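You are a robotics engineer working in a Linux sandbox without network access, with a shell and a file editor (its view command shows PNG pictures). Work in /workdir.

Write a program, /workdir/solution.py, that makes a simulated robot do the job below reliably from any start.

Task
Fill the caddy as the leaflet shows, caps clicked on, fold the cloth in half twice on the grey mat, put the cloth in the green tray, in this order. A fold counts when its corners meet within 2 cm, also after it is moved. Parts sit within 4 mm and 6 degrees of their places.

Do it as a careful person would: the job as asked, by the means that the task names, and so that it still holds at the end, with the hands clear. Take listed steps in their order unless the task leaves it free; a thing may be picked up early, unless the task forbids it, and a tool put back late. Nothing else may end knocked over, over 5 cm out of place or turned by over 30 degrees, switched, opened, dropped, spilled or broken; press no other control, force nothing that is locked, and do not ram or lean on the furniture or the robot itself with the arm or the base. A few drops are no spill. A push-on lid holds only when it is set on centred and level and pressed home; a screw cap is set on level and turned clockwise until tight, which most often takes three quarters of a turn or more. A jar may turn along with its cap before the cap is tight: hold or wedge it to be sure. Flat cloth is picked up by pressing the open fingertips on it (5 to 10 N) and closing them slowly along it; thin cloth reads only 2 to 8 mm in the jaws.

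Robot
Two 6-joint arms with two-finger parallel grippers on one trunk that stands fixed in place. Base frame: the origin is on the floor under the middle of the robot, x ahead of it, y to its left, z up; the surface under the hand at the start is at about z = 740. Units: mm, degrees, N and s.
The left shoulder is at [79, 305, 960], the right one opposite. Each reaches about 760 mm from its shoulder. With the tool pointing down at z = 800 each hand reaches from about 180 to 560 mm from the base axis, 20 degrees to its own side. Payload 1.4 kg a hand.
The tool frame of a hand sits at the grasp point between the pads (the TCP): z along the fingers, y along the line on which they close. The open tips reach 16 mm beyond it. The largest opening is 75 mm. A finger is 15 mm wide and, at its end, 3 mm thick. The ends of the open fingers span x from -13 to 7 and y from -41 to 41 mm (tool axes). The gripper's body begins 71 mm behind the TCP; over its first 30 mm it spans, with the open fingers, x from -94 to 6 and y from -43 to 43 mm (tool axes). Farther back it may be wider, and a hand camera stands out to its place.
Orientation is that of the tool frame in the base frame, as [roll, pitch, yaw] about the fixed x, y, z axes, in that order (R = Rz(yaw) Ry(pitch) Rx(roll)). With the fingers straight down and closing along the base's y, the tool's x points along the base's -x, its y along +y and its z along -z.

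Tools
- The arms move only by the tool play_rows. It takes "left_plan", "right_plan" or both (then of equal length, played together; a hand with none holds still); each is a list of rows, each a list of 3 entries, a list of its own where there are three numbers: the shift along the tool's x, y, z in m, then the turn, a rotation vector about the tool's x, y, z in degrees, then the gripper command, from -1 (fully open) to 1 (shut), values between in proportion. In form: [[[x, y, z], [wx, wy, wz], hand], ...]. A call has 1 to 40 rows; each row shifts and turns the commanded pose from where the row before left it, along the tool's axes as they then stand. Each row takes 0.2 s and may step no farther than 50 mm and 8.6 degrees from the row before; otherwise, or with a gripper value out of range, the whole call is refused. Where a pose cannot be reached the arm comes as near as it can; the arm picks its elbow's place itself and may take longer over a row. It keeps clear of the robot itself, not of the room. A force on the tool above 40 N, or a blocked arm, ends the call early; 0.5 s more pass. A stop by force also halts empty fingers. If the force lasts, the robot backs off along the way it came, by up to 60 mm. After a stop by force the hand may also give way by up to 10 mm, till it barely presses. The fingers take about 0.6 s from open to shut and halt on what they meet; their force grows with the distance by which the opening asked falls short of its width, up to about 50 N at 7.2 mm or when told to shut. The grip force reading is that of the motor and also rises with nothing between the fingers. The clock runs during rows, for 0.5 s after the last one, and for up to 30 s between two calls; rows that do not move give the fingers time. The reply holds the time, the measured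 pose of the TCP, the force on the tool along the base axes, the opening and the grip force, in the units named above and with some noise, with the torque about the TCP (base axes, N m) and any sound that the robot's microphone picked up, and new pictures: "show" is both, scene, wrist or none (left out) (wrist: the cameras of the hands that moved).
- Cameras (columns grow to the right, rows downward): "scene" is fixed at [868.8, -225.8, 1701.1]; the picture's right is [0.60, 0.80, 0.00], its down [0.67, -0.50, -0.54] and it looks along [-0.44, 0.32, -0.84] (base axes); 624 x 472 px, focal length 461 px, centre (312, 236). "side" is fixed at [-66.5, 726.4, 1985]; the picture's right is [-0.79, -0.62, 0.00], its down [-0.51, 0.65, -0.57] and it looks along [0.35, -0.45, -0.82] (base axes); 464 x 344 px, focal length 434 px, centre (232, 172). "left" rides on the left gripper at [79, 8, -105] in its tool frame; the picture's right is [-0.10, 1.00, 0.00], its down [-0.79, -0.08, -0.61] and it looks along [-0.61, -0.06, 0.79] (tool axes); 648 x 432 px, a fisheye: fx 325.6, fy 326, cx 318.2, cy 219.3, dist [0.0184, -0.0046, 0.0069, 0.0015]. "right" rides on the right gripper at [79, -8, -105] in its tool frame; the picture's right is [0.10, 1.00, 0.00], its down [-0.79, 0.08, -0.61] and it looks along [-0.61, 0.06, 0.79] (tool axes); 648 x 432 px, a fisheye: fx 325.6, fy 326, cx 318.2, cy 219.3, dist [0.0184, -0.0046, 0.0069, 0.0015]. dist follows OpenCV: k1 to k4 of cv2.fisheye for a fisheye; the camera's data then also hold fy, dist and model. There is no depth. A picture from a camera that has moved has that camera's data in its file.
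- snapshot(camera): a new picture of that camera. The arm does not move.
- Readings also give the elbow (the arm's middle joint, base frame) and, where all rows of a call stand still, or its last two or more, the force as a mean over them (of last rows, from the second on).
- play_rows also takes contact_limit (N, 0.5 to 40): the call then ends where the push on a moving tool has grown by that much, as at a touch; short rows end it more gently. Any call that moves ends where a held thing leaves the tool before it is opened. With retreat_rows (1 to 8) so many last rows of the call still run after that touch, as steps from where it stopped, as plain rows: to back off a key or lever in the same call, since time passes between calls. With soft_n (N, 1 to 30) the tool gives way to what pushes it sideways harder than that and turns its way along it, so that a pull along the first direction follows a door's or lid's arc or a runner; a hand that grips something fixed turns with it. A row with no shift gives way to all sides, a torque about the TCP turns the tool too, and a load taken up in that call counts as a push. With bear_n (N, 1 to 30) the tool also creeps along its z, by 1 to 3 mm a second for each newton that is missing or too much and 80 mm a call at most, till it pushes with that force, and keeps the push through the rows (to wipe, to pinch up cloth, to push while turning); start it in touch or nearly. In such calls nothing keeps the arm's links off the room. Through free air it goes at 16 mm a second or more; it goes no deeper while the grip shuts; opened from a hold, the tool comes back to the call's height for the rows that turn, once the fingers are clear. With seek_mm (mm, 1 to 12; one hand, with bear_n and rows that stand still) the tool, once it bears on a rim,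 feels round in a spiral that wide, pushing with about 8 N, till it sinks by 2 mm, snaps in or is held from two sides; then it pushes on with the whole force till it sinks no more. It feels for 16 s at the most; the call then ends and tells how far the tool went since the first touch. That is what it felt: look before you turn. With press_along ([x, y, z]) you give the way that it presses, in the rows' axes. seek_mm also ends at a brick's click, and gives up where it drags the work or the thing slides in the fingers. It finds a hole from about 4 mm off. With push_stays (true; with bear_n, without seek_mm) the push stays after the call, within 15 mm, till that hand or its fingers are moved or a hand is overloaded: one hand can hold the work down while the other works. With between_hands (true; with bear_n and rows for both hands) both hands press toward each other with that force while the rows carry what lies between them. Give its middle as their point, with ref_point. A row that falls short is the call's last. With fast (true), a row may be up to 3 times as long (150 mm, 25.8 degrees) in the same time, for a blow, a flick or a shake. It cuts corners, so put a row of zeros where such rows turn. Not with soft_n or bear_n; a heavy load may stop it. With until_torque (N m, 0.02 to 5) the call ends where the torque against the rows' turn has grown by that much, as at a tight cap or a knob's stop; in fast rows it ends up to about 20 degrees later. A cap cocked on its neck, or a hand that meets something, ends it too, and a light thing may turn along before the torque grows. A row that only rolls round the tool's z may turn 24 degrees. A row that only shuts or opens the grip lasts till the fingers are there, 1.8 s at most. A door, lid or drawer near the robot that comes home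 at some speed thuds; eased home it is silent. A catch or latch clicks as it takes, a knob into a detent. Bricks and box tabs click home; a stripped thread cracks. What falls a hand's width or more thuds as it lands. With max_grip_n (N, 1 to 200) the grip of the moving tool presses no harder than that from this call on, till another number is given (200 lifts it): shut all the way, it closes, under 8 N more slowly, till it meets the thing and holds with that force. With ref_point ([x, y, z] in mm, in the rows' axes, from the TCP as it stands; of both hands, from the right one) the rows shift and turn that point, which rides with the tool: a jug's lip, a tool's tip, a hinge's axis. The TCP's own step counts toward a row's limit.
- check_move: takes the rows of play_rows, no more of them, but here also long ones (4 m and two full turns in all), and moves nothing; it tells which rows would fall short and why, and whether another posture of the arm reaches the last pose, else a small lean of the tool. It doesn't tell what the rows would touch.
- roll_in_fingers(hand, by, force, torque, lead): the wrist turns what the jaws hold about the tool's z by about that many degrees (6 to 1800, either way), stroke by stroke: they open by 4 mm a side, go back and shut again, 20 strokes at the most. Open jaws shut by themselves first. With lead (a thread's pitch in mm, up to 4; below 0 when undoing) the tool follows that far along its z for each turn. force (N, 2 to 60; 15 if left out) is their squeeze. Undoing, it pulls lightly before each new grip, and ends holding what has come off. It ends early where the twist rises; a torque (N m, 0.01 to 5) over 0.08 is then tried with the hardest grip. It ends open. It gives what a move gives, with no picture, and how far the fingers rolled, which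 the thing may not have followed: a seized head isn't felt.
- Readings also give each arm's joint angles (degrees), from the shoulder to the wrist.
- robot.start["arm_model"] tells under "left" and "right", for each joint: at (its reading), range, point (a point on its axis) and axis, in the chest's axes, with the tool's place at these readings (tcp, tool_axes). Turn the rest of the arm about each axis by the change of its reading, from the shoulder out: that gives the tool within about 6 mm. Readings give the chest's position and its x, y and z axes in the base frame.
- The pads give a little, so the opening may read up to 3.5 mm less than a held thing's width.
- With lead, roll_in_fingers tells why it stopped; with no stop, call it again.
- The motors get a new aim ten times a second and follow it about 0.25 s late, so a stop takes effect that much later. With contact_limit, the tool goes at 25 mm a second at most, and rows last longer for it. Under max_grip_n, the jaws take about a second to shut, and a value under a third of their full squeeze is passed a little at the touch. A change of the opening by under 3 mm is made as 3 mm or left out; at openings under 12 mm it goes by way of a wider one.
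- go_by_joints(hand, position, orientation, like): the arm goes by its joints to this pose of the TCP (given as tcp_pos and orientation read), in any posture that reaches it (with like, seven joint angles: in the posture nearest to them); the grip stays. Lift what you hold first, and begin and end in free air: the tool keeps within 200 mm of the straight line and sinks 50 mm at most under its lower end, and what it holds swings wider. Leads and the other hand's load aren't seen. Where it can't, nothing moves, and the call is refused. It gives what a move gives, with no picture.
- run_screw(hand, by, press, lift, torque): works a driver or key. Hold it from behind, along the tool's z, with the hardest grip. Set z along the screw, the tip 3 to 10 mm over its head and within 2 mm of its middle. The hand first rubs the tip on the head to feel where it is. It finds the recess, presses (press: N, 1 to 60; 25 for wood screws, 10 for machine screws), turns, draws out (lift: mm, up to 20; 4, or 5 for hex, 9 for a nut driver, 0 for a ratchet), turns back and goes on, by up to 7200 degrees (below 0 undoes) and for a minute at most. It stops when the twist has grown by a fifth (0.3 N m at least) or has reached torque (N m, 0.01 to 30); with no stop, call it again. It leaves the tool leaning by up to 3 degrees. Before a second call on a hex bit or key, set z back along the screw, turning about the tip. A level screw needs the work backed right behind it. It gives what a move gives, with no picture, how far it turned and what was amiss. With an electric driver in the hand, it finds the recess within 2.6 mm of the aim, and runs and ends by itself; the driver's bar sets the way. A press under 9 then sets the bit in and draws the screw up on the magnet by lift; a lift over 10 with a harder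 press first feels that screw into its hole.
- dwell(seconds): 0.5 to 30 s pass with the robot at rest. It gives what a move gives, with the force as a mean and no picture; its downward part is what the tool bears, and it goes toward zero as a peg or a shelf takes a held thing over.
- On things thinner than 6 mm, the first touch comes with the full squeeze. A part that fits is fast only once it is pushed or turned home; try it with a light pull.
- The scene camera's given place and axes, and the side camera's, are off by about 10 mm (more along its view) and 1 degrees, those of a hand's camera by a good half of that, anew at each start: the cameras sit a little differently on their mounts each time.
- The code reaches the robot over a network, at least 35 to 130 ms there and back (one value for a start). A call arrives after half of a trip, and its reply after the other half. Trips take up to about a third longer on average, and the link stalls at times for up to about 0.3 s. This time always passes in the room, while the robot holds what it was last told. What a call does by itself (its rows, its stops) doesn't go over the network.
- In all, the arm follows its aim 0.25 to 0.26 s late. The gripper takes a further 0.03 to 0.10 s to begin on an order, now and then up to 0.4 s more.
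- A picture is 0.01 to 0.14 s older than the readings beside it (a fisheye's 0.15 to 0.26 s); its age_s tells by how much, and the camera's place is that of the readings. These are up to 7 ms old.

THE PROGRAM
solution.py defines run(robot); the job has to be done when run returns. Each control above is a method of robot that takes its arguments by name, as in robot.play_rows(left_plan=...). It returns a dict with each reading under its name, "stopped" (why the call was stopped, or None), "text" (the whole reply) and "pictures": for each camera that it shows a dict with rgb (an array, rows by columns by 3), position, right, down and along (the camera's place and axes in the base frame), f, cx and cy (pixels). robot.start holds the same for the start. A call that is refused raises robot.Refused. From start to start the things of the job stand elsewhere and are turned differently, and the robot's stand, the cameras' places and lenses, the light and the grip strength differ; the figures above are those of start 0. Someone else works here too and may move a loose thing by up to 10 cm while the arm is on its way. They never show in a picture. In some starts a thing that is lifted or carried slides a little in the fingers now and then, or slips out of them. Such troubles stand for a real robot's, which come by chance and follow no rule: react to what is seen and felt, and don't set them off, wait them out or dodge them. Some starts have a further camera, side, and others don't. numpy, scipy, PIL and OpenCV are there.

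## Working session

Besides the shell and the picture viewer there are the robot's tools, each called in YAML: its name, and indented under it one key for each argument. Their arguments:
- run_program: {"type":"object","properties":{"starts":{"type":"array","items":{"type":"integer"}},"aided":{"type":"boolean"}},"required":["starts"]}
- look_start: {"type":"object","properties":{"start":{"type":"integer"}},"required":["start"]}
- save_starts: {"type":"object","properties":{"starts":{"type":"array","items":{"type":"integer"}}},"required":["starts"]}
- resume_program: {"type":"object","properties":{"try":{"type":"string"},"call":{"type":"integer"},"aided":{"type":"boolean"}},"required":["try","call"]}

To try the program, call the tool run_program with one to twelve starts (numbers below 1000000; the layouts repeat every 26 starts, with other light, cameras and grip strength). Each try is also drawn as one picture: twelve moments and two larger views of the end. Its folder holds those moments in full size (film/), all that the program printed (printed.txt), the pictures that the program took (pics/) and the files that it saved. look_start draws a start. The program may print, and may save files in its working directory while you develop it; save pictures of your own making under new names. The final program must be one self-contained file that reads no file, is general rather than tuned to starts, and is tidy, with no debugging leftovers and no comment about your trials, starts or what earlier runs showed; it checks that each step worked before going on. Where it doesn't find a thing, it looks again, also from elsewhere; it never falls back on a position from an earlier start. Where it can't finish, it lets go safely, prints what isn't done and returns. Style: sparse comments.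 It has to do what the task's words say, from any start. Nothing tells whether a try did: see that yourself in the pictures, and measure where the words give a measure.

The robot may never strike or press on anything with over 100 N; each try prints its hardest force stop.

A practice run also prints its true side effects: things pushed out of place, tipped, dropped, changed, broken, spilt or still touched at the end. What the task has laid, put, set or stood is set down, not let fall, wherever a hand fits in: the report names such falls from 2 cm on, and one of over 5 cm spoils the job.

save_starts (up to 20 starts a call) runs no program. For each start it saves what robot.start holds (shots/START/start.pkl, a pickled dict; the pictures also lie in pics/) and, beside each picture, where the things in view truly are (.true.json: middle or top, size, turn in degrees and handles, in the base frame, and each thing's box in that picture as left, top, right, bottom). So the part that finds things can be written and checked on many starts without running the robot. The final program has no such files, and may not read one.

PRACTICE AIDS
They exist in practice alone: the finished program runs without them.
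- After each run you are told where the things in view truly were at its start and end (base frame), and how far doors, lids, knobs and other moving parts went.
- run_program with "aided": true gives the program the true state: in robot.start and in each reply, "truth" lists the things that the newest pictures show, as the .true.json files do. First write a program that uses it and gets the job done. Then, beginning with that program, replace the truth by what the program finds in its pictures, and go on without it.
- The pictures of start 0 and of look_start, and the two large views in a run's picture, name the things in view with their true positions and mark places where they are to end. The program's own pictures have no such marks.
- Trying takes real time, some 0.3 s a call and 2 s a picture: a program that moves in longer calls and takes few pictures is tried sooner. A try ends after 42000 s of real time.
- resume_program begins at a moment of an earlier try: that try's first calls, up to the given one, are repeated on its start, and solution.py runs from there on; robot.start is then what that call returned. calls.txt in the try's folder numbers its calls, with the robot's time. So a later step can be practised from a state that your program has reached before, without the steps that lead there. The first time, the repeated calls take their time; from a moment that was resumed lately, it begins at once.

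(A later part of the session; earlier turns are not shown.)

```bash
cd /workdir && python3 build.py dbg cdbg cgo && cat > tp5.py <<'E'
from off import *
import off
b=bench('049_start0','filled',Folder);b.fixtures=[box(-2000,2000,-2000,2000,0,TABLE+22)];b.things=[b.caddy,b.tray]+b.markers+b.caps+[b.eraser,b.bottle]
for s in range(26):
    T=camlib.truth(s);m=T['grey mat']['top'];b.mat=flat(m[0],m[1],MAT);c=T['marker caddy'];b.shift(b.caddy,flat(*c['centre'][:2],TABLE,c['yaw']));b.tray.pose=flat(*T['tray']['top'][:2],TABLE,T['tray']['yaw'])
    C=np.array(T['cloth']['own_corners']);left=unit(C[0]-C[1]);ahead=np.cross(left,UP);side={b.left:1,b.right:-1};out=[]
    def tr(f):
        try: r=f();return '%3.0f,%3.0f'%r[1:] if isinstance(r,tuple) else '%3.0f'%np.degrees(np.arccos(-r.R[2,2]))
        except Stuck: return '  X  '
    for k,a in enumerate(b.arms): out.append(tr(lambda:b.astride(a,level(C[k])-10*side[a]*left,ahead,-side[a],20,1,8)))
    ahead,left=b.mat.R[:,0],b.mat.R[:,1];far=b.on_mat(np.clip(440-m[0],-28,0),np.clip(-.2*m[1]-20,-25,25))
    for back,up in ((200,185),(9,7)):
        out.append('|')
        for a in b.arms: out.append(tr(lambda:b.posture(a,far-back*ahead+up*UP+side[a]*143*left,ahead,-side[a],pitch=8)))
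    for a in b.arms:
        out+=['|',a.side[0],tr(lambda:b.astride(a,far-153*left-14*ahead,left,-1,45,2))]
        for d,up in ((0,14),(60,22)): out.append(tr(lambda:b.posture(a,far+(118+d)*left-9*ahead+up*UP,left,-1,width=10)))
        out.append(tr(lambda:b.posture(a,far+75*left-16*ahead+4*UP,left,-1,[0],width=72,also=[40*UP,36*left,36*left+40*UP]))[4:])
    print('%2d'%s,*out)
E
time python3 tp5.py
```

```text
 0  11   9 |   0,  9   0,  9 |   0,  9   0,  9 | l  36   0,  0   0,  0   0 | r   3   9, 24  18, 27  30
 1  30  12 |   3, 18   0,  9 |  12, 36   0,  9 | l   X   -15, 36 -12, 27   | r  12   0, 15   6, 18  15
 2   9   9 |   0,  9   0,  9 |   0,  9   0,  9 | l   X     0,  0   0,  0   0 | r   3   3, 18   9, 27  21
 3  11  11 |   0,  9   0,  9 |   3,  9   0,  9 | l   X     0,  0   9,  0   0 | r   3   3, 18   9, 27  21
 4   9   9 |   0,  9   0,  9 |   0,  9   0,  9 | l  36   0,  0   0,  0   0 | r   3   9, 24  18, 27  30
 5  11   9 |   0,  9   0,  9 |   0,  9   0,  9 | l   X     0,  0  12, 15   6 | r   3   0,  0  12, 15   0
 6  11   9 |   0,  9   0,  9 |   0,  9   0,  9 | l  45   0,  0   0,  0   0 | r   3   6, 12   9, 21  15
 7   9   9 |   0,  9   0,  9 |   0,  9   0,  9 | l   X     0,  0   0,  0   3 | r   3   3, 12   9, 18  12
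 8   9   9 |   0,  9   0,  9 |   0,  9   0,  9 | l  36   0,  0   0,  0   0 | r   3   9, 24  18, 27  30
 9   9   9 |   0,  9   0,  9 |   0,  9   0,  9 | l   X     0,  0   0,  0   0 | r   3   3, 18   9, 27  21
10   9   9 |   0,  9   0,  9 |   0,  9   0,  9 | l   X     0,  0   3,  0   0 | r   3   3, 18   9, 27  21
11   9   9 |   0,  9   0,  9 |   0,  9   0,  9 | l   X     0,  0   0,  0   0 | r   3   3, 18   9, 27  21
12   9   9 |   0,  9   0,  9 |   0,  9   0,  9 | l  33   0,  0   0,  0   0 | r  10  15, 42  27, 48  
13   9   9 |   0,  9   0,  9 |   0,  9   0,  9 | l  36   0,  0   0,  0   0 | r  12   9, 24  18, 27  30
14   9   9 |   0,  9   0,  9 |   0,  9   0,  9 | l   X     0,  0   0,  0   3 | r   3   3, 12   9, 18  12
15  11   9 |   0,  9   0,  9 |   0,  9   0,  9 | l   X     0,  0   0,  0   3 | r   3   3, 12   9, 18  12
16   9   9 |   0,  9   0,  9 |   3, -3   0,  9 | l   X     0,  0   3,  0   6 | r   3   0,  0   3, 12   0
17   9   9 |   0,  9   0,  9 |   0,  9   0,  9 | l   X     0,  0   3,  0   3 | r   3   3, 12   9, 18  12
18   9   9 |   0,  9   0,  9 |   0, 12   0, 12 | l   X     0, 15  -3,  9  21 | r  12  12, 33  18, 42  42
19   9  11 |   0,  9   0,  9 |   0,  9   0,  9 | l   X     0,  0   0,  0   0 | r   3   3, 18   9, 27  21
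20  24   9 |   0,  9   0,  9 |   0,  6   0,  9 | l   X     0,  0   0,  0   0 | r   3   3,  6   6, 15   9
21   9   9 |   0,  9   0,  9 |   0,  9   0,  9 | l   X     0,  0   0,  0   3 | r   3   3, 12   9, 18  12
22   9   9 |   0,  9   0,  9 |   0,  9   0,  9 | l   X    -3, 12   0,  6  21 | r   3   6, 15   9, 21  18
23   9   9 |   0,  9   0,  9 |   0,  9   0,  9 | l   X     0,  3   6,  9  12 | r   3   3,  6   6, 12   6
24   9   9 |   0,  9   0,  9 |   0,  6   0,  9 | l   X     0,  0   3,  6   6 | r   3   0,  0   3, 12   0
25   9   9 |   0,  9   0,  9 |   0,  9   0,  9 | l   X     0,  0   3,  0   3 | r   3   3, 12   9, 18  12
real	0m10.726s
user	0m8.895s
sys	0m0.601s
```

run_program:
  starts: [3,1,12,20]
  aided: true

```text
start 3: the program ran to its end; ended at 334 s after 157 calls; force stops 0; side effects: none; picture: runs/057_start3/film.png
truly, at the start (base frame, mm): marker caddy middle [557.0, 248.0, 763.0], turned -171.0 degrees; black marker middle [373.0, 397.0, 755.0], turned -90.0 degrees; blue marker middle [373.0, 485.0, 755.0], turned -90.0 degrees; red marker middle [373.0, 355.0, 755.0], turned -90.0 degrees; green marker middle [373.0, 441.0, 755.0], turned -90.0 degrees; board eraser middle [669.0, 444.0, 755.0], turned 115.0 degrees; board spray bottle middle [512.0, 400.0, 798.0], turned -144.0 degrees; black marker cap middle [531.0, 483.0, 750.0], turned 92.0 degrees; blue marker cap middle [363.0, 272.0, 750.0], turned -70.0 degrees; red marker cap middle [464.0, 522.0, 750.0], turned -166.0 degrees; green marker cap middle [273.0, 469.0, 750.0], turned 80.0 degrees; cloth middle [473.0, -29.0, 744.0], its own corners [[293.0, 92.0, 743.0], [351.0, -208.0, 743.0], [652.0, -145.0, 743.0], [598.0, 139.0, 743.0]], 99% lying open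; grey mat top [484.0, -5.0, 742.0], turned -90.0 degrees; tray top [680.0, -327.0, 744.0], turned -90.0 degrees
truly, at the end (base frame, mm): marker caddy middle [557.0, 248.0, 763.0], turned -171.0 degrees; black marker middle [373.0, 397.0, 755.0], turned -90.0 degrees; blue marker middle [373.0, 485.0, 755.0], turned -90.0 degrees; red marker middle [373.0, 355.0, 755.0], turned -90.0 degrees; green marker middle [373.0, 441.0, 755.0], turned -90.0 degrees; board eraser middle [669.0, 444.0, 755.0], turned 115.0 degrees; board spray bottle middle [512.0, 400.0, 798.0], turned -144.0 degrees; black marker cap middle [531.0, 483.0, 750.0], turned 92.0 degrees; blue marker cap middle [363.0, 272.0, 750.0], turned -70.0 degrees; red marker cap middle [464.0, 522.0, 750.0], turned -166.0 degrees; green marker cap middle [273.0, 469.0, 750.0], turned 80.0 degrees; cloth middle [408.0, 40.0, 750.0], its own corners [[478.0, 118.0, 743.0], [470.0, 122.0, 743.0], [451.0, 118.0, 750.0], [463.0, 122.0, 743.0]], 26% lying open; grey mat top [484.0, -5.0, 742.0], turned -90.0 degrees; tray top [680.0, -327.0, 744.0], turned -90.0 degrees
calls 157 real 542

start 1: the program ran to its end; ended at 183 s after 82 calls; force stops 0; side effects: none; picture: runs/057_start1/film.png
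truly, at the start (base frame, mm): marker caddy middle [689.0, 77.0, 763.0], turned -174.0 degrees; black marker middle [473.0, 147.0, 755.0], turned -90.0 degrees; blue marker middle [473.0, 235.0, 755.0], turned -90.0 degrees; red marker middle [473.0, 105.0, 755.0], turned -90.0 degrees; green marker middle [473.0, 191.0, 755.0], turned -90.0 degrees; board eraser middle [657.0, 225.0, 755.0], turned -103.0 degrees; board spray bottle middle [375.0, -120.0, 798.0], turned -109.0 degrees; black marker cap middle [454.0, 25.0, 750.0], turned 161.0 degrees; blue marker cap middle [392.0, -14.0, 750.0], turned -91.0 degrees; red marker cap middle [631.0, -65.0, 752.0], turned -139.0 degrees; green marker cap middle [362.0, 231.0, 750.0], turned 118.0 degrees; cloth middle [613.0, -254.0, 744.0], its own corners [[433.0, -133.0, 743.0], [491.0, -433.0, 743.0], [792.0, -370.0, 741.0], [738.0, -86.0, 743.0]], 99% lying open; grey mat top [584.0, -255.0, 742.0], turned -90.0 degrees; tray top [654.0, -588.0, 744.0], turned -84.0 degrees
truly, at the end (base frame, mm): marker caddy middle [689.0, 77.0, 763.0], turned -174.0 degrees; black marker middle [473.0, 147.0, 755.0], turned -90.0 degrees; blue marker middle [473.0, 235.0, 755.0], turned -90.0 degrees; red marker middle [473.0, 105.0, 755.0], turned -90.0 degrees; green marker middle [473.0, 191.0, 755.0], turned -90.0 degrees; board eraser middle [657.0, 225.0, 755.0], turned -103.0 degrees; board spray bottle middle [375.0, -120.0, 798.0], turned -109.0 degrees; black marker cap middle [454.0, 25.0, 750.0], turned 161.0 degrees; blue marker cap middle [392.0, -14.0, 750.0], turned -91.0 degrees; red marker cap middle [631.0, -65.0, 752.0], turned -139.0 degrees; green marker cap middle [362.0, 231.0, 750.0], turned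 118.0 degrees; cloth middle [613.0, -254.0, 744.0], its own corners [[433.0, -133.0, 743.0], [491.0, -433.0, 743.0], [792.0, -370.0, 741.0], [738.0, -86.0, 743.0]], 99% lying open; grey mat top [584.0, -255.0, 742.0], turned -90.0 degrees; tray top [654.0, -588.0, 744.0], turned -84.0 degrees; green tray middle [654.0, -588.0, 755.0], turned -84.0 degrees
ut) / 2])[0]
           ~~~~~~~~~~~~^^^^^^^^^^^^^^^^^^^^^^^^^^^^^^^^^^^^^^^^^^^^^^^^^^^^^^^^^^^^^^^^^^^^^^^^^^^^^^^^^^^^^^^^^^^^^^^^^^^^^^^^^^^^^^^^^^^^^^^^^^^^^^^^^^
  File "solution.py", line 1889, in posture
    raise Stuck('the cloth is out of reach')
<run_path>.Stuck: the cloth is out of reach

calls 82 real 251

start 12: the program ran to its end; ended at 308 s after 152 calls; force stops 0; side effects: none; picture: runs/057_start12/film.png
truly, at the start (base frame, mm): marker caddy middle [571.0, 362.0, 763.0], turned -6.0 degrees; black marker middle [423.0, 497.0, 755.0], turned -90.0 degrees; blue marker middle [423.0, 585.0, 755.0], turned -90.0 degrees; red marker middle [423.0, 455.0, 755.0], turned -90.0 degrees; green marker middle [423.0, 541.0, 755.0], turned -90.0 degrees; board eraser middle [563.0, 501.0, 755.0], turned -7.0 degrees; board spray bottle middle [325.0, 233.0, 798.0], turned 72.0 degrees; black marker cap middle [327.0, 352.0, 750.0], turned 163.0 degrees; blue marker cap middle [429.0, 307.0, 750.0], turned -158.0 degrees; red marker cap middle [325.0, 452.0, 750.0], turned -124.0 degrees; green marker cap middle [723.0, 469.0, 750.0], turned -174.0 degrees; cloth middle [534.0, 95.0, 744.0], its own corners [[363.0, 227.0, 743.0], [400.0, -76.0, 743.0], [705.0, -32.0, 743.0], [670.0, 253.0, 743.0]], 99% lying open; grey mat top [534.0, 95.0, 742.0], turned -90.0 degrees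; tray top [695.0, -223.0, 744.0], turned -107.0 degrees
truly, at the end (base frame, mm): marker caddy middle [571.0, 362.0, 763.0], turned -6.0 degrees; black marker middle [423.0, 497.0, 755.0], turned -90.0 degrees; blue marker middle [423.0, 585.0, 755.0], turned -90.0 degrees; red marker middle [423.0, 455.0, 755.0], turned -90.0 degrees; green marker middle [423.0, 541.0, 755.0], turned -90.0 degrees; board eraser middle [563.0, 501.0, 755.0], turned -7.0 degrees; board spray bottle middle [318.0, 239.0, 798.0], turned 70.0 degrees; black marker cap middle [327.0, 352.0, 750.0], turned 163.0 degrees; blue marker cap middle [429.0, 307.0, 750.0], turned -158.0 degrees; red marker cap middle [325.0, 452.0, 750.0], turned -124.0 degrees; green marker cap middle [723.0, 469.0, 750.0], turned -174.0 degrees; cloth middle [436.0, 153.0, 750.0], its own corners [[512.0, 211.0, 743.0], [471.0, 250.0, 768.0], [495.0, 239.0, 748.0], [496.0, 224.0, 743.0]], 24% lying open; grey mat top [534.0, 95.0, 742.0], turned -90.0 degrees; tray top [695.0, -223.0, 744.0], turned -107.0 degrees
calls 152 real 556

start 20: the program ran to its end; ended at 364 s after 184 calls; force stops 0; side effects: none; picture: runs/057_start20/film.png
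truly, at the start (base frame, mm): marker caddy middle [478.0, 255.0, 763.0], turned -85.0 degrees; black marker middle [323.0, 347.0, 755.0], turned -90.0 degrees; blue marker middle [323.0, 435.0, 755.0], turned -90.0 degrees; red marker middle [323.0, 305.0, 755.0], turned -90.0 degrees; green marker middle [323.0, 391.0, 755.0], turned -90.0 degrees; board eraser middle [468.0, 405.0, 755.0], turned 8.0 degrees; board spray bottle middle [364.0, 215.0, 798.0], turned -176.0 degrees; black marker cap middle [289.0, 151.0, 750.0], turned 169.0 degrees; blue marker cap middle [383.0, 150.0, 750.0], turned 16.0 degrees; red marker cap middle [564.0, 329.0, 750.0], turned -90.0 degrees; green marker cap middle [579.0, 263.0, 750.0], turned -129.0 degrees; cloth middle [396.0, -65.0, 744.0], its own corners [[214.0, 51.0, 741.0], [278.0, -247.0, 743.0], [578.0, -176.0, 743.0], [517.0, 106.0, 743.0]], 99% lying open; grey mat top [434.0, -55.0, 742.0], turned -90.0 degrees; tray top [592.0, -380.0, 744.0], turned -102.0 degrees
truly, at the end (base frame, mm): marker caddy middle [478.0, 255.0, 763.0], turned -85.0 degrees; black marker middle [323.0, 347.0, 755.0], turned -90.0 degrees; blue marker middle [323.0, 435.0, 755.0], turned -90.0 degrees; red marker middle [323.0, 305.0, 755.0], turned -90.0 degrees; green marker middle [323.0, 391.0, 755.0], turned -90.0 degrees; board eraser middle [468.0, 405.0, 755.0], turned 8.0 degrees; board spray bottle middle [364.0, 215.0, 798.0], turned -176.0 degrees; black marker cap middle [289.0, 151.0, 750.0], turned 169.0 degrees; blue marker cap middle [383.0, 150.0, 750.0], turned 16.0 degrees; red marker cap middle [564.0, 329.0, 750.0], turned -90.0 degrees; green marker cap middle [579.0, 263.0, 750.0], turned -129.0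 degrees; cloth middle [363.0, -3.0, 752.0], its own corners [[451.0, 96.0, 745.0], [285.0, -12.0, 753.0], [396.0, 22.0, 744.0], [339.0, -46.0, 743.0]], 28% lying open; grey mat top [434.0, -55.0, 742.0], turned -90.0 degrees; tray top [592.0, -380.0, 744.0], turned -102.0 degrees
calls 184 real 629
```

```bash
cd /workdir; for s in 3 12 20; do echo == $s; grep -v "^check\|VARI" runs/057_start$s/out.txt | cut -c1-170 | sed 's/np.float64//g' | awk '{ if ($1=="far"||$1=="near"||$1=="end") {i=index($0,"err"); print $1,$2,$3,(i?substr($0,i):"UNSEEN")} else print }' | tr '\n' '~' | sed 's/~far/  far/g; s/~     pinch/ pinch/g' | tr '~' '\n'; done
```

```text
== 3
flat          82 c3  114, 144,  1| -305, -47,  0| -301, -63,  0| 306 289 top 16 75.0 75.0 err 3.0,-1.0 -5.0,23.0 -2.0,0.0 0.0,-2.0
near left 84 err 0.7,-1.2 pinch left tilt 8 z -2.2 1.0 -> 3.7 inner slid -2.4 opening 1.7
near right 93 err 0.3,-0.8 pinch right tilt 8 z -0.2 0.5 -> 3.8 inner slid -1.5 opening 1.7
dragged      100 c3  -21, 127,  1| -188,  -3,184| -194,  21,177| 285 309 top 198 1.7 1.7   far left 101 err 2.0,-0.6  far right 102 err 0.0,-0.0  far left 104 err 1.8,-0.4  far right 105 err 0.2,-1.0  far left 107 err 1.7,-0.3  far right 108 err 0.4,-1.0
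laid         113 c3  -21, 127,  1|   -9,   4,  5|  -12,  13,  5| 300 309 top 25 1.7 1.7 
fold1        115 c3  -21, 127,  1|    8,   1,  0|    7,  18, 15| 292 309 top 20 29.7 29.7 
strip        123 c3  -21, 127,  1|    8,   1,  0|    7,  18, 15| 292 309 top 20 74.5 29.7 err -139.0,-7.0 -134.0,38.0 8.0,0.0 1.0,-4.0
fold 2 by right [(321.1940794491559)]
end 3 126 err 3.8,-0.9
end 2 128 err 14.4,5.2 pinch right tilt 3 z -1.4 1.4 -> 0.8 inner slid -2.9 opening 2.8
scooped 0.00 135 c3  -21, 127,  1|   14,  -5,  0|   -7,  -1, 19| 261 264 top 25 74.5 2.8 
laid         136 c3  -21, 126,  1|   15,  -4,  1|   -5, -43, 31|    7, -42, 14| SPREAD 53 top 50 74.5 2.8 
combed       139 c3  -21, 126,  1|   14,  -3,  0|   -1,  -3,  3|    1, -21,  9| SPREAD 24 top 49 74.5 40.3 
ironed by left 155 c3  -21, 127,  1|   15,  -4,  0|    7,   0,  0|  -12,  -4,  7| SPREAD 28 top 46 72.2 40.3 
== 12
flat          82 c3  136, 158,  1| -307, -26,  0| -305, -44,  0| 305 287 top 16 74.9 74.9 err 1.0,0.0 2.0,1.0 1.0,1.0 -4.0,0.0
   JUMP 83 board spray bottle [325. 233. 798.] [318. 239. 798.]
near left 84 err -1.4,0.5 pinch left tilt 21 z -0.2 0.7 -> 0.8 inner slid -8.7 opening 1.2
near right 95 err -0.6,0.0 pinch right tilt 9 z -1.9 -0.9 -> -0.7 inner slid -8.2 opening 1.2
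dragged      103 c3  -35, 130,  1| -192, -19,181| -210,  -2,190| 290 308 top 194 0.8 0.8   far left 104 err 4.0,-0.8  far right 105 err 1.0,-0.2  far left 107 err 2.3,-0.6  far right 108 err 1.5,-1.0  far left 110 err 1.7,-0.4  far right 111 err 0.8,-0.9
laid         113 c3  -38, 129,  1|   -6,  -8,  3|   -7,   5, 16| 295 307 top 21 0.8 0.8 
fold1        115 c3  -38, 129,  1|   -2,  -6,  2|    1,   0,  5| 302 307 top 20 29.6 30.0 
strip        122 c3  -38, 129,  1|   -2,  -6,  2|    1,   0,  5| 302 307 top 20 74.9 30.0 err -144.0,5.0 -159.0,136.0 -5.0,28.0 0.0,-1.0
fold 2 by left [(131.7197980396703), (1905.8357878808042)]
end 3 124 err 3.0,0.3
end 2 126 err 4.1,-0.9 pinch left tilt 31 z -1.7 2.0 -> 0.9 inner slid -0.6 opening 2.0
scooped 0.00 133 c3  -38, 129,  1|   14, -12,  0|   -6,   0,  1| 251 263 top 21 2.0 30.0 
laid         135 c3  -38, 129,  1|   14, -12,  0|  -10, -42, 14|   -4, -42, 10| SPREAD 45 top 42 2.0 30.0 
combed       138 c3  -38, 128,  1|   15, -11,  0|   -5,  -1, 35|  -10, -21, 15| SPREAD 42 top 44 39.8 30.0 
ironed by left 150 c3  -38, 129,  1|   16, -13,  0|  -25,  26, 25|   -1,  15,  5| SPREAD 62 top 44 72.2 30.0 
== 20
flat          82 c3   83, 161,  1| -303, -55, -2| -300, -71,  0| 305 289 top 16 75.1 75.1 err 2.0,0.0 -136.0,-29.0 -4.0,1.0 -3.0,-1.0
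near left 84 err -6.7,-4.9 pinch left tilt 13 z -0.9 0.6 -> 0.2 inner slid 2.4 opening 0.0
near left 96 err -8.0,-7.2 pinch left tilt 10 z -0.1 1.8 -> 1.5 inner slid -0.4 opening 1.7
near right 107 UNSEEN pinch right tilt 10 z -0.1 1.1 -> 0.1 inner slid -13.5 opening 0.0
near right 116 UNSEEN pinch right tilt 10 z -0.0 1.0 -> 0.4 inner slid -9.3 opening 0.0
near right 126 UNSEEN pinch right tilt 9 z -0.1 1.1 -> 0.0 inner slid -11.8 opening 2.6
dragged      133 c3  -94,  10,  1| -107, 142,192|   25, 147,-40| 291 300 top 213 1.7 2.6   far left 134 UNSEEN  far right 135 UNSEEN  far left 137 UNSEEN  far right 138 UNSEEN  far left 140 UNSEEN  far right 141 UNSEEN
laid         145 c3  -94,  10,  1|   85, 148, 13|  -50, 150, 10| 294 262 top 35 1.7 2.6 
fold1        147 c3  -94,  10,  1|   94, 148, 12|  -49, 151, 12| 298 262 top 25 29.6 29.6 
strip        154 c3  -94,  10,  1|   94, 148, 12|  -49, 151, 12| 298 262 top 25 74.5 29.6 err -78.0,50.0 -21.0,-55.0 100.0,54.0 10.0,2.0
fold 2 by right [(123.1940794491559)]
end 3 157 err 3.1,-8.0
end 2 159 err 108.6,55.5 pinch right tilt 5 z -3.4 1.5 -> 0.1 inner slid 1.6 opening 2.9
scooped 0.00 166 c3  -95,   9,  1|   94, 140, 15|  -63, 122, -9| 300 251 top 28 74.5 2.9 
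laid         167 c3  -95,  10,  1|  112, 141,  2| -111, -26,  9| 196 85 top 42 74.5 2.6 
combed       170 c3  -95,  10,  1|  112, 141,  2| -112, -31, 10| 198 87 top 39 74.5 40.3 
ironed by right 182 c3  -95,   9,  1|  112, 142,  2| -111, -34,  9| 198 89 top 40 74.5 71.6 
```

```bash
cd /workdir
cat > cv.sh <<'E'
#!/bin/bash
# cv.sh cols globs... : montage of scene crops (round the cloth) and wrist pictures
python3 - "$@" <<'PY'
import glob,cv2,sys,numpy as np
from mont import mont
F=[f for g in sys.argv[2:] for f in sorted(glob.glob('runs/'+g),key=lambda f:(f.split('/')[1],f.split('/')[-1][2:]))];ims=[]
for f in F:
    im=cv2.imread(f)
    if '/s_' in f:
        b,g,r=np.moveaxis(im.astype(float),-1,0);n,_,st,c=cv2.connectedComponentsWithStats(np.uint8((b>1.5*r)&(b>1.1*g)&(b>40)));k=1+st[1:,4].argmax() if n>1 else 0;w=int(max(st[k,2],st[k,3],90)*.7)
        x,y=int(st[k,0]+st[k,2]/2),int(st[k,1]+st[k,3]/2);im=cv2.resize(cv2.copyMakeBorder(im,w,w,w,w,0)[y:y+2*w,x:x+2*w],(300,300),interpolation=cv2.INTER_CUBIC)
    else: im=cv2.resize(im[0:400,124:524],(300,300))
    ims.append(np.uint8(255*(im/255.)**.8))
mont(ims,int(sys.argv[1]),'tmp/a.png',1,[f[5:8]+'.'+f.split('/')[1].split('start')[1]+f.split('/')[-1][1:-4] for f in F])
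PY
E
chmod +x cv.sh; ./cv.sh 6 '057_start3/s_*fold*' '057_start3/v_*scoo*' '057_start3/v_*comb*' '057_start3/v_*iron*' '057_start3/v_*end-2*' '057_start12/s_*fold*' '057_start12/v_*scoo*' '057_start12/v_*comb*' '057_start12/v_*iron*' '057_start12/v_*end-2*'
```

```text
(no output)
```

View /workdir/tmp/a.png

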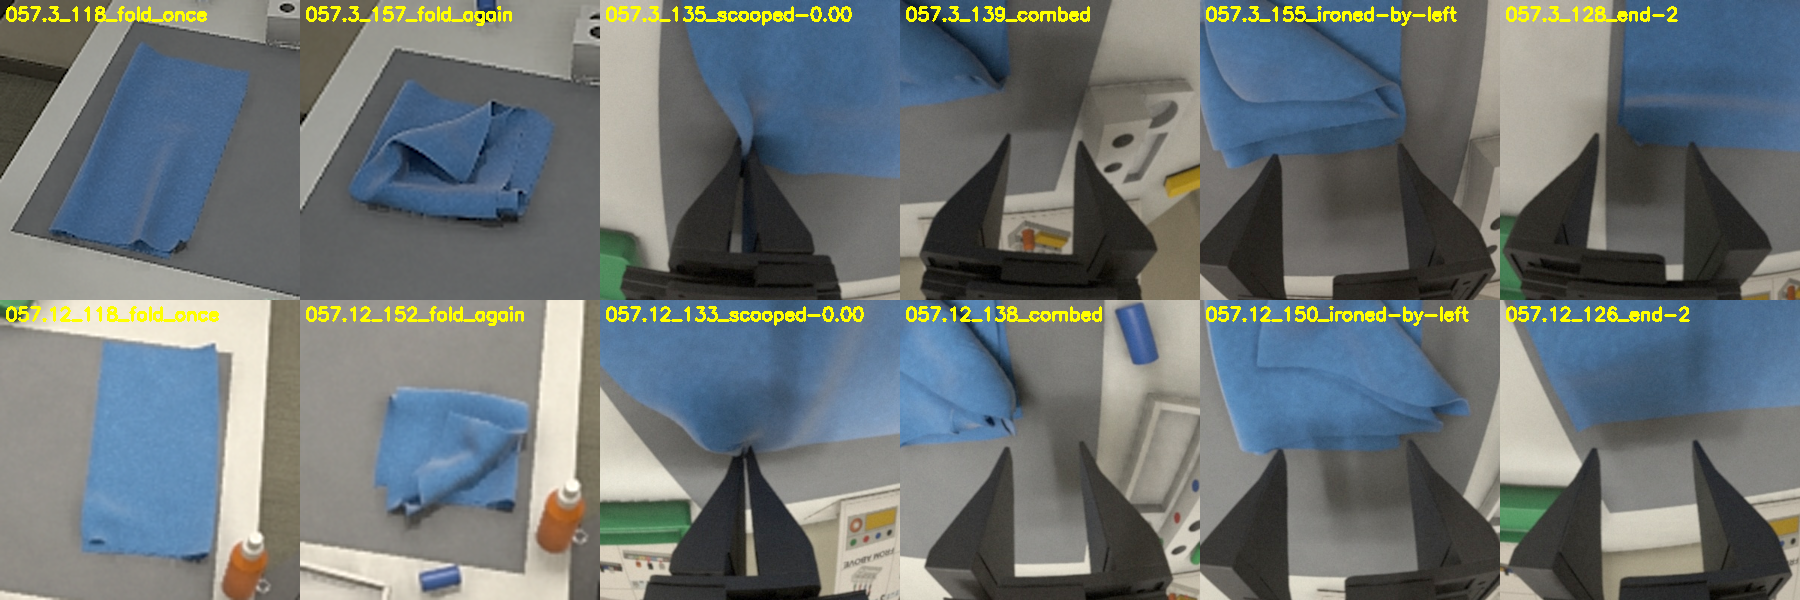

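```bash
cd /workdir && cat > t33.py <<'E'
from off import *
for run,tag,lo,hi in (('034_start3','fold2',120,131),('035_start3','fold2',120,131),('036_start3','fold2',120,131)):
    try: b=bench(run,tag)
    except Exception as e: print(run,e);continue
    a=b.right;print(run)
    for n,name,kw,r in load(f'runs/{run}/log.pkl'):
        if lo<=n<=hi and name=='play_rows':
            a.read(r);T=a.tool();t=[t for t in r['truth'] if t['name']=='cloth'][0];p=T.p+T.R@fingertip(T.R)
            print(n,len(kw.get('right_plan',[])),(p-[433,157,742]).round(),'yaw %.0f'%(bearing(T.R[:,1])-90),'z',T.R[:,2].round(2),a.opening,t['top_z']-742)
E
python3 build.py; python3 t33.py; grep -a "^13[3-9] " runs/057_start3/text.txt | cut -c1-150
```

```text
034_start3
120 3 [ -13. -264.    3.] yaw 4 z [-0.01  0.05 -1.  ] 3.4 21.0
121 4 [ -28. -238.   23.] yaw 16 z [-0. -0. -1.] 3.1 41.0
122 9 [ -91. -185.   49.] yaw 51 z [-0.01 -0.01 -1.  ] 3.1 67.0
123 3 [-106. -154.   51.] yaw 62 z [-0.  0. -1.] 3.1 69.0
124 7 [ -76. -105.   45.] yaw 37 z [ 0. -0. -1.] 2.8 63.0
126 7 [-37. -68.  31.] yaw 12 z [ 0.16  0.06 -0.99] 2.8 48.0
127 3 [-19. -54.  14.] yaw 2 z [ 0.25  0.06 -0.97] 3.1 30.0
129 5 [-19. -33.  14.] yaw 2 z [ 0.26  0.11 -0.96] 40.0 26.0
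130 1 [-19. -33.  14.] yaw 2 z [ 0.26  0.11 -0.96] 40.0 26.0
131 6 [-20.  29.  17.] yaw 1 z [ 0.46  0.15 -0.88] 40.0 23.0
035_start3
120 3 [  -9. -278.    3.] yaw 3 z [-0.    0.05 -1.  ] 3.1 25.0
121 4 [ -28. -237.   23.] yaw 16 z [-0.    0.02 -1.  ] 3.1 44.0
122 9 [ -96. -186.   49.] yaw 51 z [-0.01  0.   -1.  ] 3.1 68.0
123 3 [-116. -156.   50.] yaw 62 z [ 0.  0. -1.] 3.1 69.0
124 7 [-88. -95.  46.] yaw 37 z [-0.  0. -1.] 3.1 66.0
126 8 [-39. -54.  31.] yaw 12 z [ 0.21  0.07 -0.98] 3.1 52.0
127 3 [-20. -43.  12.] yaw 2 z [ 0.25  0.1  -0.96] 3.1 34.0
129 5 [-21. -21.   9.] yaw 1 z [ 0.31  0.11 -0.95] 39.5 25.0
130 1 [-21. -21.   8.] yaw 1 z [ 0.31  0.11 -0.95] 39.5 25.0
131 5 [-22.  30.  12.] yaw 1 z [ 0.45  0.15 -0.88] 39.5 23.0
036_start3
120 6 [  -9. -252.    1.] yaw 5 z [ 0.03  0.08 -1.  ] 2.8 37.0
121 3 [  -8. -254.    3.] yaw 5 z [ 0.03  0.08 -1.  ] 2.8 38.0
122 4 [ -29. -238.   24.] yaw 16 z [ 0. -0. -1.] 2.8 59.0
123 9 [ -92. -185.   48.] yaw 52 z [-0.01 -0.01 -1.  ] 2.8 83.0
124 3 [-106. -155.   52.] yaw 61 z [ 0.  0. -1.] 2.8 86.0
125 7 [ -76. -104.   47.] yaw 37 z [-0. -0. -1.] 2.8 81.0
127 7 [-36. -68.  40.] yaw 12 z [ 0.16  0.06 -0.99] 2.8 71.0
128 4 [-21. -48.  35.] yaw 2 z [ 0.25  0.1  -0.96] 2.8 65.0
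130 5 [-20. -19.  36.] yaw 1 z [ 0.26  0.15 -0.95] 60.2 24.0
131 1 [-19. -19.  37.] yaw 1 z [ 0.26  0.15 -0.95] 60.2 24.0
133 play_rows {'right_plan': 1} 285.7 None []
134 play_rows {'right_plan': 3} 286.8 None []
135 play_rows {'right_plan': 1, 'show': 'wrist'} 287.6 None []
136 play_rows {'right_plan': 30} 294.2 None []
137 play_rows {'right_plan': 5} 295.7 None []
138 play_rows {'right_plan': 9} 298.2 None []
139 play_rows {'right_plan': 1, 'show': 'wrist'} 299.0 None []
```

```bash
cd /workdir && python3 - <<'E'
from ed import sub, block
f='src/l_pinch.py'
sub(f,"""def fingertip(R):
    \"\"\"The lowest point of the shut fingers, in the tool's axes.\"\"\"
    return np.multiply.outer(np.clip(R[..., 2, 0] / .1, -1, 1), [-6.25, 0, 0]) + [.75, 0, 16]
""","""def fingertip(R):
    \"\"\"The lowest point of the shut fingers, in the tool's axes.\"\"\"
    return TIP + np.multiply.outer(np.clip(R[..., 2, 0] / .1, -1, 1), [-6.25, 0, 0])
""")
sub(f,"LAYER = 3.5\n","TIP = np.array([.75, 0, 16])\n")
sub(f,"""        tool = arm.tool()
        return tool.p + tool.R @ fingertip(tool.R)
""","""        return (arm.tool() * Pose(TIP)).p
""")
sub(f,"tools = Pose(spot - (R @ fingertip(R)[..., None])[..., 0], R)","tools = Pose(spot - R @ TIP + 6.25 * np.abs(R[:, 2, :1]) * UP, R)")
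block(f,"    def hover(","    def smooth(",'''    def hover(self, arm, tool, width):
        self.grip([arm], width, 4, max_grip_n=200)
        self.travel(arm, arm.joints(tool.shifted(40 * UP)))

    def scoop(self, arm, tool, way, force=8.):
        """The inner finger holds the cloth down while the outer one sweeps the edge up against it; tells whether that caught it."""
        self.touch(arm, tool, 2 * way - force * UP)
        self.fingers(arm, way)  # dev
        with suppress(Slipped):
            self.play({arm: [arm.order + self.sideways(arm, way * arm.opening / 2)]}, [1.])
        self.fingers(arm, way)  # dev
        arm.grasp = self.tip(arm)
        self.relax(arm)
        return arm.opening > .7

''')
f='src/m_cloth.py'
sub(f,"PEEL = [(-192, -10, 25, 20), (-135, -72, 48, 60), (-100, -88, 52, 60), (-52, -58, 45, 45), (-14, -18, 30, 15), (0, 0, 14, 0)]",
"PEEL = [(-194, -14, 23, 15), (-143, -88, 48, 50), (-110, -108, 50, 62), (-50, -80, 46, 40), (-11, -24, 31, 12), (0, 0, 12, 0)]")
block(f,"    def outline(","    def iron(",'''    def quad(self, centre, z, depth):
        """The corners of the cloth as it lies: near left, near right, far right, far left."""
        views, grid = [], Map(centre[0] - 300, centre[0] + 300, centre[1] - 300, centre[1] + 300, 2)
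        for arm, shift in zip(self.arms * 2, ([0, 30, 0], [0, -60, 0], [-80, 0, 0], [80, 0, 0])):
            with suppress(Stuck):
                views.append(self.gaze(centre + shift, 290., arms=[arm], unlike=views))
                corners = corners_of(cloth_outline(views, grid, z))
                corners = np.array([level(corner) for corner in np.roll(corners, -np.argmax(corners @ [-1, 1]), 0)])
                sides = norm(corners - np.roll(corners, -1, 0))
                log('   sides', sides); self.crop(views[-1], centre, 'quad')  # dev
                if np.abs(sides - [SIDE, depth, SIDE, depth] + 5).max() < 22:
                    return corners
        raise Stuck('the cloth does not lie flat')

    def fold_once(self):
        """Both hands take the near corners, draw the cloth to the near part of the mat and lay them on the far ones."""
        quad = self.quad(self.mat.p, MAT + 2, SIDE)
        self.tell('flat', quad)  # dev
        left = unit(quad[0] - quad[1])
        ahead, side = np.cross(left, UP), {self.left: 1, self.right: -1}
        corners, pleat = dict(zip(self.arms, quad)), {}
        for arm in self.arms:
            for attempt in range(4):
                depth, outward = SHALLOW + 4 * attempt, side[arm] * left
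                place = lambda: self.astride(arm, corners[arm] - INSET * outward, ahead, -side[arm], depth, 1, 8)
                self.hover(arm, place(), depth + 10)
                view = self.look(arm)
                seen = cloth_corner([view], corners[arm], -ahead, outward, self.ground(corners[arm]) + 1)
                self.tell('near ' + arm.side, seen, view)  # dev
                corners[arm] = corners[arm] if seen is None else seen
                if self.scoop(arm, place(), ahead):
                    break
                self.glide(arm, arm.tool().shifted(30 * UP))
            else:
                raise Stuck('a corner of the cloth could not be picked up')
            pleat[arm] = (arm.grasp - corners[arm]) @ ahead
        log('   pleats', np.array(list(pleat.values())))  # dev
        span = (self.left.grasp - self.right.grasp) @ left + K('span', 4)
        self.carry({arm: [arm.tool().shifted(40 * UP + 20 * ahead)] for arm in self.arms})
        ahead, left = self.mat.R[:, 0], self.mat.R[:, 1]
        far = self.on_mat(np.clip(440 - self.mat.p[0], -22, 0), np.clip(-.2 * self.mat.p[1] - 20, -25, 25))
        pose = lambda arm, spot: self.posture(arm, spot, ahead, -side[arm], pitch=8)[0]
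        self.carry({arm: [pose(arm, far - 200 * ahead + 185 * UP + side[arm] * left * span / 2)] for arm in self.arms})
        self.tell('dragged')  # dev
        corners = {arm: far + side[arm] * left * SIDE / 2 for arm in self.arms}
        for back, up, radius in ((135, 130, 70), (65, 62, 0), (0, 7, 25)):
            for arm in self.arms * (radius > 0):
                view = self.look(arm)
                seen = cloth_corner([view], corners[arm], ahead, side[arm] * left, MAT + 1, radius)
                self.tell('far ' + arm.side, seen, view)  # dev
                corners[arm] = corners[arm] if seen is None else seen
            left = unit(corners[self.left] - corners[self.right])
            ahead, middle = np.cross(left, UP), sum(corners.values()) / 2 + STAGGER * left
            goals = {arm: middle + side[arm] * left * (span + 2) / 2 - (back + pleat[arm] + K('short', 0)) * ahead + up * UP for arm in self.arms}
            self.carry({arm: [pose(arm, goals[arm])] for arm in self.arms})
        for arm in self.arms:
            self.settle(arm, goals[arm], TIP, 1.5, 2)
        self.tell('laid')  # dev
        self.grip(self.arms, 30)
        self.carry({arm: [arm.tool().shifted(45 * UP)] for arm in self.arms})
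        self.far = corners[self.right], corners[self.left]
        self.tell('fold1')  # dev

    def fold_again(self):
        """The right hand peels the right end over: first toward the crease, which flips the end, then out to the far left corners."""
        arm, (corner, target) = self.right, self.far
        left = unit(target - corner)
        ahead = np.cross(left, UP)
        self.park(arm)
        anchor = self.posture(self.left, target - 18 * (left + ahead) + 3 * UP, left, -1, range(-30, 31, 3), -10, width=0, also=[40 * UP])[0]
        self.hover(self.left, anchor, 0)
        if K('anchor', 1):
            self.touch(self.left, anchor, -4 * UP)
        self.tell('anchored')  # dev
        place = lambda: self.astride(arm, corner - 14 * ahead, left, -1, DEEP, 2)
        self.hover(arm, place(), DEEP + 10)
        view = self.look(arm)
        seen = cloth_corner([view], corner, ahead, -left, MAT + 2)
        self.tell('end', seen, view)  # dev
        corner = corner if seen is None else corner + left * ((seen - corner) @ left)
        self.scoop(arm, place(), left)
        view = self.look(arm)
        self.tell('scooped %.2f' % blueness(view, corner + np.array([a * left - b * ahead + UP for a in (3, 8, 13) for b in (4, 12, 20, 28)])), None, view)  # dev
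        self.relax(self.left)
        self.glide(self.left, anchor.shifted(40 * UP))
        self.park(self.left)
        self.tell('freed')  # dev
        end = target - (14 - K('dx', 5)) * ahead - ((arm.grasp - corner) @ left - K('dy', 6)) * left
        vias = [self.posture(arm, end + du * left + dv * ahead + up * UP, rot(2, yaw) @ left, -1, width=10)[0]
                for du, dv, up, yaw in PEEL + [(20, 0, 14, 0), (60, 0, K('comb', 17), 0), (60, 0, 60, 0)]]
        self.carry({arm: vias[:6]}, K('step', 12))
        self.settle(arm, (vias[5] * Pose(TIP)).p, TIP, 1.5, 2)
        self.tell('laid')  # dev
        t = np.arange(1, 6) / 5
        self.play({arm: arm.orders(arm.joints(arm.tool().toward(vias[6], t)))}, 1 + t * (jaw(40) - 1))
        self.carry({arm: vias[7:]}, 10)
        self.tell('combed', None, self.look(arm))  # dev
        self.iron(target, ahead, left)

''')
sub(f,"INSET, SHALLOW, DEEP = 10., 20., 45.","SIDE, INSET, SHALLOW, DEEP = 306., 10., 20., 45.")
f='src/f_things.py'
sub(f,"consensus(tint(grid.layers(views, z), 'cloth'))), (3, 3), 0)","consensus(tint(grid.layers(views, z), 'cloth'), 1.)), (3, 3), 0)")
E
cat > cs.sh <<'E'
#!/bin/bash
# cs.sh RUN [pattern] : compact cloth log
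for d in runs/$1_start*; do echo "== $d"; grep -av "^check\|^restored\|^  File\|^    [a-z~^]\|^Trace\|^   *[~^]" $d/out.txt | grep -a "${2:-.}" | cut -c1-150 | sed 's/np.float64//g; s/ c3 [^|]*|//; s/  */ /g' | awk '{ if ($1=="far"||$1=="near"||$1=="end"||$1=="flat") {i=index($0,"err"); print $1,(i?substr($0,i+4):"UNSEEN")} else print }' | tr '\n' '~' | sed 's/~far/ far/g; s/~ pinch/ pinch/g; s/~ sides/ sides/g; s/~ pleats/ pleats/; s/~near/ near/g; s/~flat/ flat/' | tr '~' '\n'; done
E
chmod +x cs.sh; python3 build.py dbg cdbg cgo; python3 -c "
import camlib,numpy as np
print(sorted(set(int(round(np.max(np.linalg.norm(np.array(c)-np.roll(c,1,0),axis=1)))) for c in [camlib.truth(s)['cloth']['own_corners'] for s in range(26)])))"
```

```text
[308, 309]
```

run_program:
  starts: [3,18,14,5]
  aided: true

```text
start 3: the program ran to its end; ended at 344 s after 172 calls; force stops 0; side effects: none; picture: runs/058_start3/film.png
truly, at the start (base frame, mm): marker caddy middle [557.0, 248.0, 763.0], turned -171.0 degrees; black marker middle [373.0, 397.0, 755.0], turned -90.0 degrees; blue marker middle [373.0, 485.0, 755.0], turned -90.0 degrees; red marker middle [373.0, 355.0, 755.0], turned -90.0 degrees; green marker middle [373.0, 441.0, 755.0], turned -90.0 degrees; board eraser middle [669.0, 444.0, 755.0], turned 115.0 degrees; board spray bottle middle [512.0, 400.0, 798.0], turned -144.0 degrees; black marker cap middle [531.0, 483.0, 750.0], turned 92.0 degrees; blue marker cap middle [363.0, 272.0, 750.0], turned -70.0 degrees; red marker cap middle [464.0, 522.0, 750.0], turned -166.0 degrees; green marker cap middle [273.0, 469.0, 750.0], turned 80.0 degrees; cloth middle [473.0, -29.0, 744.0], its own corners [[293.0, 92.0,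 743.0], [351.0, -208.0, 743.0], [652.0, -145.0, 743.0], [598.0, 139.0, 743.0]], 99% lying open; grey mat top [484.0, -5.0, 742.0], turned -90.0 degrees; tray top [680.0, -327.0, 744.0], turned -90.0 degrees
truly, at the end (base frame, mm): marker caddy middle [557.0, 248.0, 763.0], turned -171.0 degrees; black marker middle [373.0, 397.0, 755.0], turned -90.0 degrees; blue marker middle [373.0, 485.0, 755.0], turned -90.0 degrees; red marker middle [373.0, 355.0, 755.0], turned -90.0 degrees; green marker middle [373.0, 441.0, 755.0], turned -90.0 degrees; board eraser middle [669.0, 444.0, 755.0], turned 115.0 degrees; board spray bottle middle [512.0, 400.0, 798.0], turned -144.0 degrees; black marker cap middle [531.0, 483.0, 750.0], turned 92.0 degrees; blue marker cap middle [363.0, 272.0, 750.0], turned -70.0 degrees; red marker cap middle [464.0, 522.0, 750.0], turned -166.0 degrees; green marker cap middle [273.0, 469.0, 750.0], turned 80.0 degrees; cloth middle [390.0, 47.0, 747.0], its own corners [[461.0, 123.0, 745.0], [442.0, 125.0, 746.0], [447.0, 111.0, 748.0], [459.0, 126.0, 743.0]], 27% lying open; grey mat top [484.0, -5.0, 742.0], turned -90.0 degrees; tray top [680.0, -327.0, 744.0], turned -90.0 degrees
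calls 172 real 609

start 18: the program ran to its end; ended at 371 s after 208 calls; force stops 0; side effects: none; picture: runs/058_start18/film.png
truly, at the start (base frame, mm): marker caddy middle [691.0, 256.0, 763.0], turned 2.0 degrees; black marker middle [473.0, 397.0, 755.0], turned -90.0 degrees; blue marker middle [473.0, 485.0, 755.0], turned -90.0 degrees; red marker middle [473.0, 355.0, 755.0], turned -90.0 degrees; green marker middle [473.0, 441.0, 755.0], turned -90.0 degrees; board eraser middle [718.0, 420.0, 755.0], turned 51.0 degrees; board spray bottle middle [516.0, 222.0, 798.0], turned 91.0 degrees; black marker cap middle [392.0, 222.0, 750.0], turned -145.0 degrees; blue marker cap middle [440.0, 222.0, 750.0], turned -79.0 degrees; red marker cap middle [358.0, 466.0, 750.0], turned -42.0 degrees; green marker cap middle [533.0, 302.0, 750.0], turned -52.0 degrees; cloth middle [584.0, -5.0, 744.0], its own corners [[413.0, 127.0, 743.0], [450.0, -176.0, 743.0], [755.0, -132.0, 743.0], [720.0, 153.0, 743.0]], 99% lying open; grey mat top [584.0, -5.0, 742.0], turned -90.0 degrees; tray top [759.0, -339.0, 744.0], turned -96.0 degrees
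truly, at the end (base frame, mm): marker caddy middle [691.0, 256.0, 763.0], turned 2.0 degrees; black marker middle [473.0, 397.0, 755.0], turned -90.0 degrees; blue marker middle [473.0, 485.0, 755.0], turned -90.0 degrees; red marker middle [473.0, 355.0, 755.0], turned -90.0 degrees; green marker middle [473.0, 441.0, 755.0], turned -90.0 degrees; board eraser middle [718.0, 420.0, 755.0], turned 51.0 degrees; board spray bottle middle [516.0, 222.0, 798.0], turned 91.0 degrees; black marker cap middle [392.0, 222.0, 750.0], turned -145.0 degrees; blue marker cap middle [440.0, 222.0, 750.0], turned -79.0 degrees; red marker cap middle [358.0, 466.0, 750.0], turned -42.0 degrees; green marker cap middle [533.0, 302.0, 750.0], turned -52.0 degrees; cloth middle [469.0, 47.0, 754.0], its own corners [[538.0, 116.0, 751.0], [376.0, 5.0, 771.0], [527.0, 128.0, 765.0], [538.0, 125.0, 743.0]], 24% lying open; grey mat top [584.0, -5.0, 742.0], turned -90.0 degrees; tray top [759.0, -339.0, 744.0], turned -96.0 degrees
calls 208 real 709

start 14: the program ran to its end; ended at 392 s after 204 calls; force stops 0; side effects: none; picture: runs/058_start14/film.png
truly, at the start (base frame, mm): marker caddy middle [522.0, 297.0, 763.0], turned -86.0 degrees; black marker middle [373.0, 347.0, 755.0], turned -90.0 degrees; blue marker middle [373.0, 435.0, 755.0], turned -90.0 degrees; red marker middle [373.0, 305.0, 755.0], turned -90.0 degrees; green marker middle [373.0, 391.0, 755.0], turned -90.0 degrees; board eraser middle [652.0, 215.0, 755.0], turned -85.0 degrees; board spray bottle middle [535.0, 440.0, 798.0], turned 80.0 degrees; black marker cap middle [367.0, 246.0, 750.0], turned -37.0 degrees; blue marker cap middle [290.0, 194.0, 750.0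], turned 41.0 degrees; red marker cap middle [377.0, 160.0, 750.0], turned 153.0 degrees; green marker cap middle [428.0, 218.0, 750.0], turned -153.0 degrees; cloth middle [520.0, -78.0, 744.0], its own corners [[362.0, 70.0, 743.0], [370.0, -235.0, 743.0], [678.0, -221.0, 743.0], [671.0, 67.0, 743.0]], 99% lying open; grey mat top [484.0, -55.0, 742.0], turned -90.0 degrees; tray top [715.0, -398.0, 744.0], turned -92.0 degrees
truly, at the end (base frame, mm): marker caddy middle [522.0, 297.0, 763.0], turned -86.0 degrees; black marker middle [373.0, 347.0, 755.0], turned -90.0 degrees; blue marker middle [373.0, 435.0, 755.0], turned -90.0 degrees; red marker middle [373.0, 305.0, 755.0], turned -90.0 degrees; green marker middle [373.0, 391.0, 755.0], turned -90.0 degrees; board eraser middle [652.0, 215.0, 755.0], turned -85.0 degrees; board spray bottle middle [535.0, 440.0, 798.0], turned 80.0 degrees; black marker cap middle [367.0, 246.0, 750.0], turned -37.0 degrees; blue marker cap middle [290.0, 194.0, 750.0], turned 41.0 degrees; red marker cap middle [377.0, 160.0, 750.0], turned 153.0 degrees; green marker cap middle [428.0, 218.0, 750.0], turned -153.0 degrees; cloth middle [415.0, -11.0, 752.0], its own corners [[459.0, 107.0, 743.0], [456.0, 114.0, 761.0], [487.0, -159.0, 743.0], [469.0, 68.0, 743.0]], 36% lying open; grey mat top [484.0, -55.0, 742.0], turned -90.0 degrees; tray top [715.0, -398.0, 744.0], turned -92.0 degrees
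calls 204 real 721

start 5: the program ran to its end; ended at 365 s after 192 calls; force stops 0; side effects: none; picture: runs/058_start5/film.png
truly, at the start (base frame, mm): marker caddy middle [531.0, 163.0, 764.0], turned -99.0 degrees; black marker middle [323.0, 297.0, 755.0], turned -90.0 degrees; blue marker middle [323.0, 385.0, 755.0], turned -90.0 degrees; red marker middle [323.0, 255.0, 755.0], turned -90.0 degrees; green marker middle [323.0, 341.0, 755.0], turned -90.0 degrees; board eraser middle [517.0, 336.0, 755.0], turned -20.0 degrees; board spray bottle middle [419.0, 202.0, 798.0], turned -156.0 degrees; black marker cap middle [343.0, 101.0, 751.0], turned 99.0 degrees; blue marker cap middle [231.0, 158.0, 750.0], turned -84.0 degrees; red marker cap middle [426.0, 338.0, 750.0], turned -93.0 degrees; green marker cap middle [353.0, 176.0, 750.0], turned -27.0 degrees; cloth middle [416.0, -91.0, 744.0], its own corners [[245.0, 42.0, 743.0], [282.0, -262.0, 743.0], [587.0, -219.0, 743.0], [552.0, 67.0, 746.0]], 99% lying open; grey mat top [434.0, -105.0, 742.0], turned -90.0 degrees; tray top [625.0, -400.0, 744.0], turned -85.0 degrees
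truly, at the end (base frame, mm): marker caddy middle [531.0, 163.0, 764.0], turned -99.0 degrees; black marker middle [323.0, 297.0, 755.0], turned -90.0 degrees; blue marker middle [323.0, 385.0, 755.0], turned -90.0 degrees; red marker middle [323.0, 255.0, 755.0], turned -90.0 degrees; green marker middle [323.0, 341.0, 755.0], turned -90.0 degrees; board eraser middle [517.0, 336.0, 755.0], turned -20.0 degrees; board spray bottle middle [419.0, 202.0, 798.0], turned -156.0 degrees; black marker cap middle [335.0, 100.0, 751.0], turned -173.0 degrees; blue marker cap middle [231.0, 158.0, 750.0], turned -84.0 degrees; red marker cap middle [426.0, 338.0, 750.0], turned -93.0 degrees; green marker cap middle [353.0, 176.0, 750.0], turned -27.0 degrees; cloth middle [362.0, -40.0, 749.0], its own corners [[408.0, 57.0, 771.0], [221.0, -148.0, 756.0], [518.0, -164.0, 743.0], [406.0, 111.0, 745.0]], 59% lying open; grey mat top [434.0, -105.0, 742.0], turned -90.0 degrees; tray top [625.0, -400.0, 744.0], turned -85.0 degrees
calls 192 real 631
```

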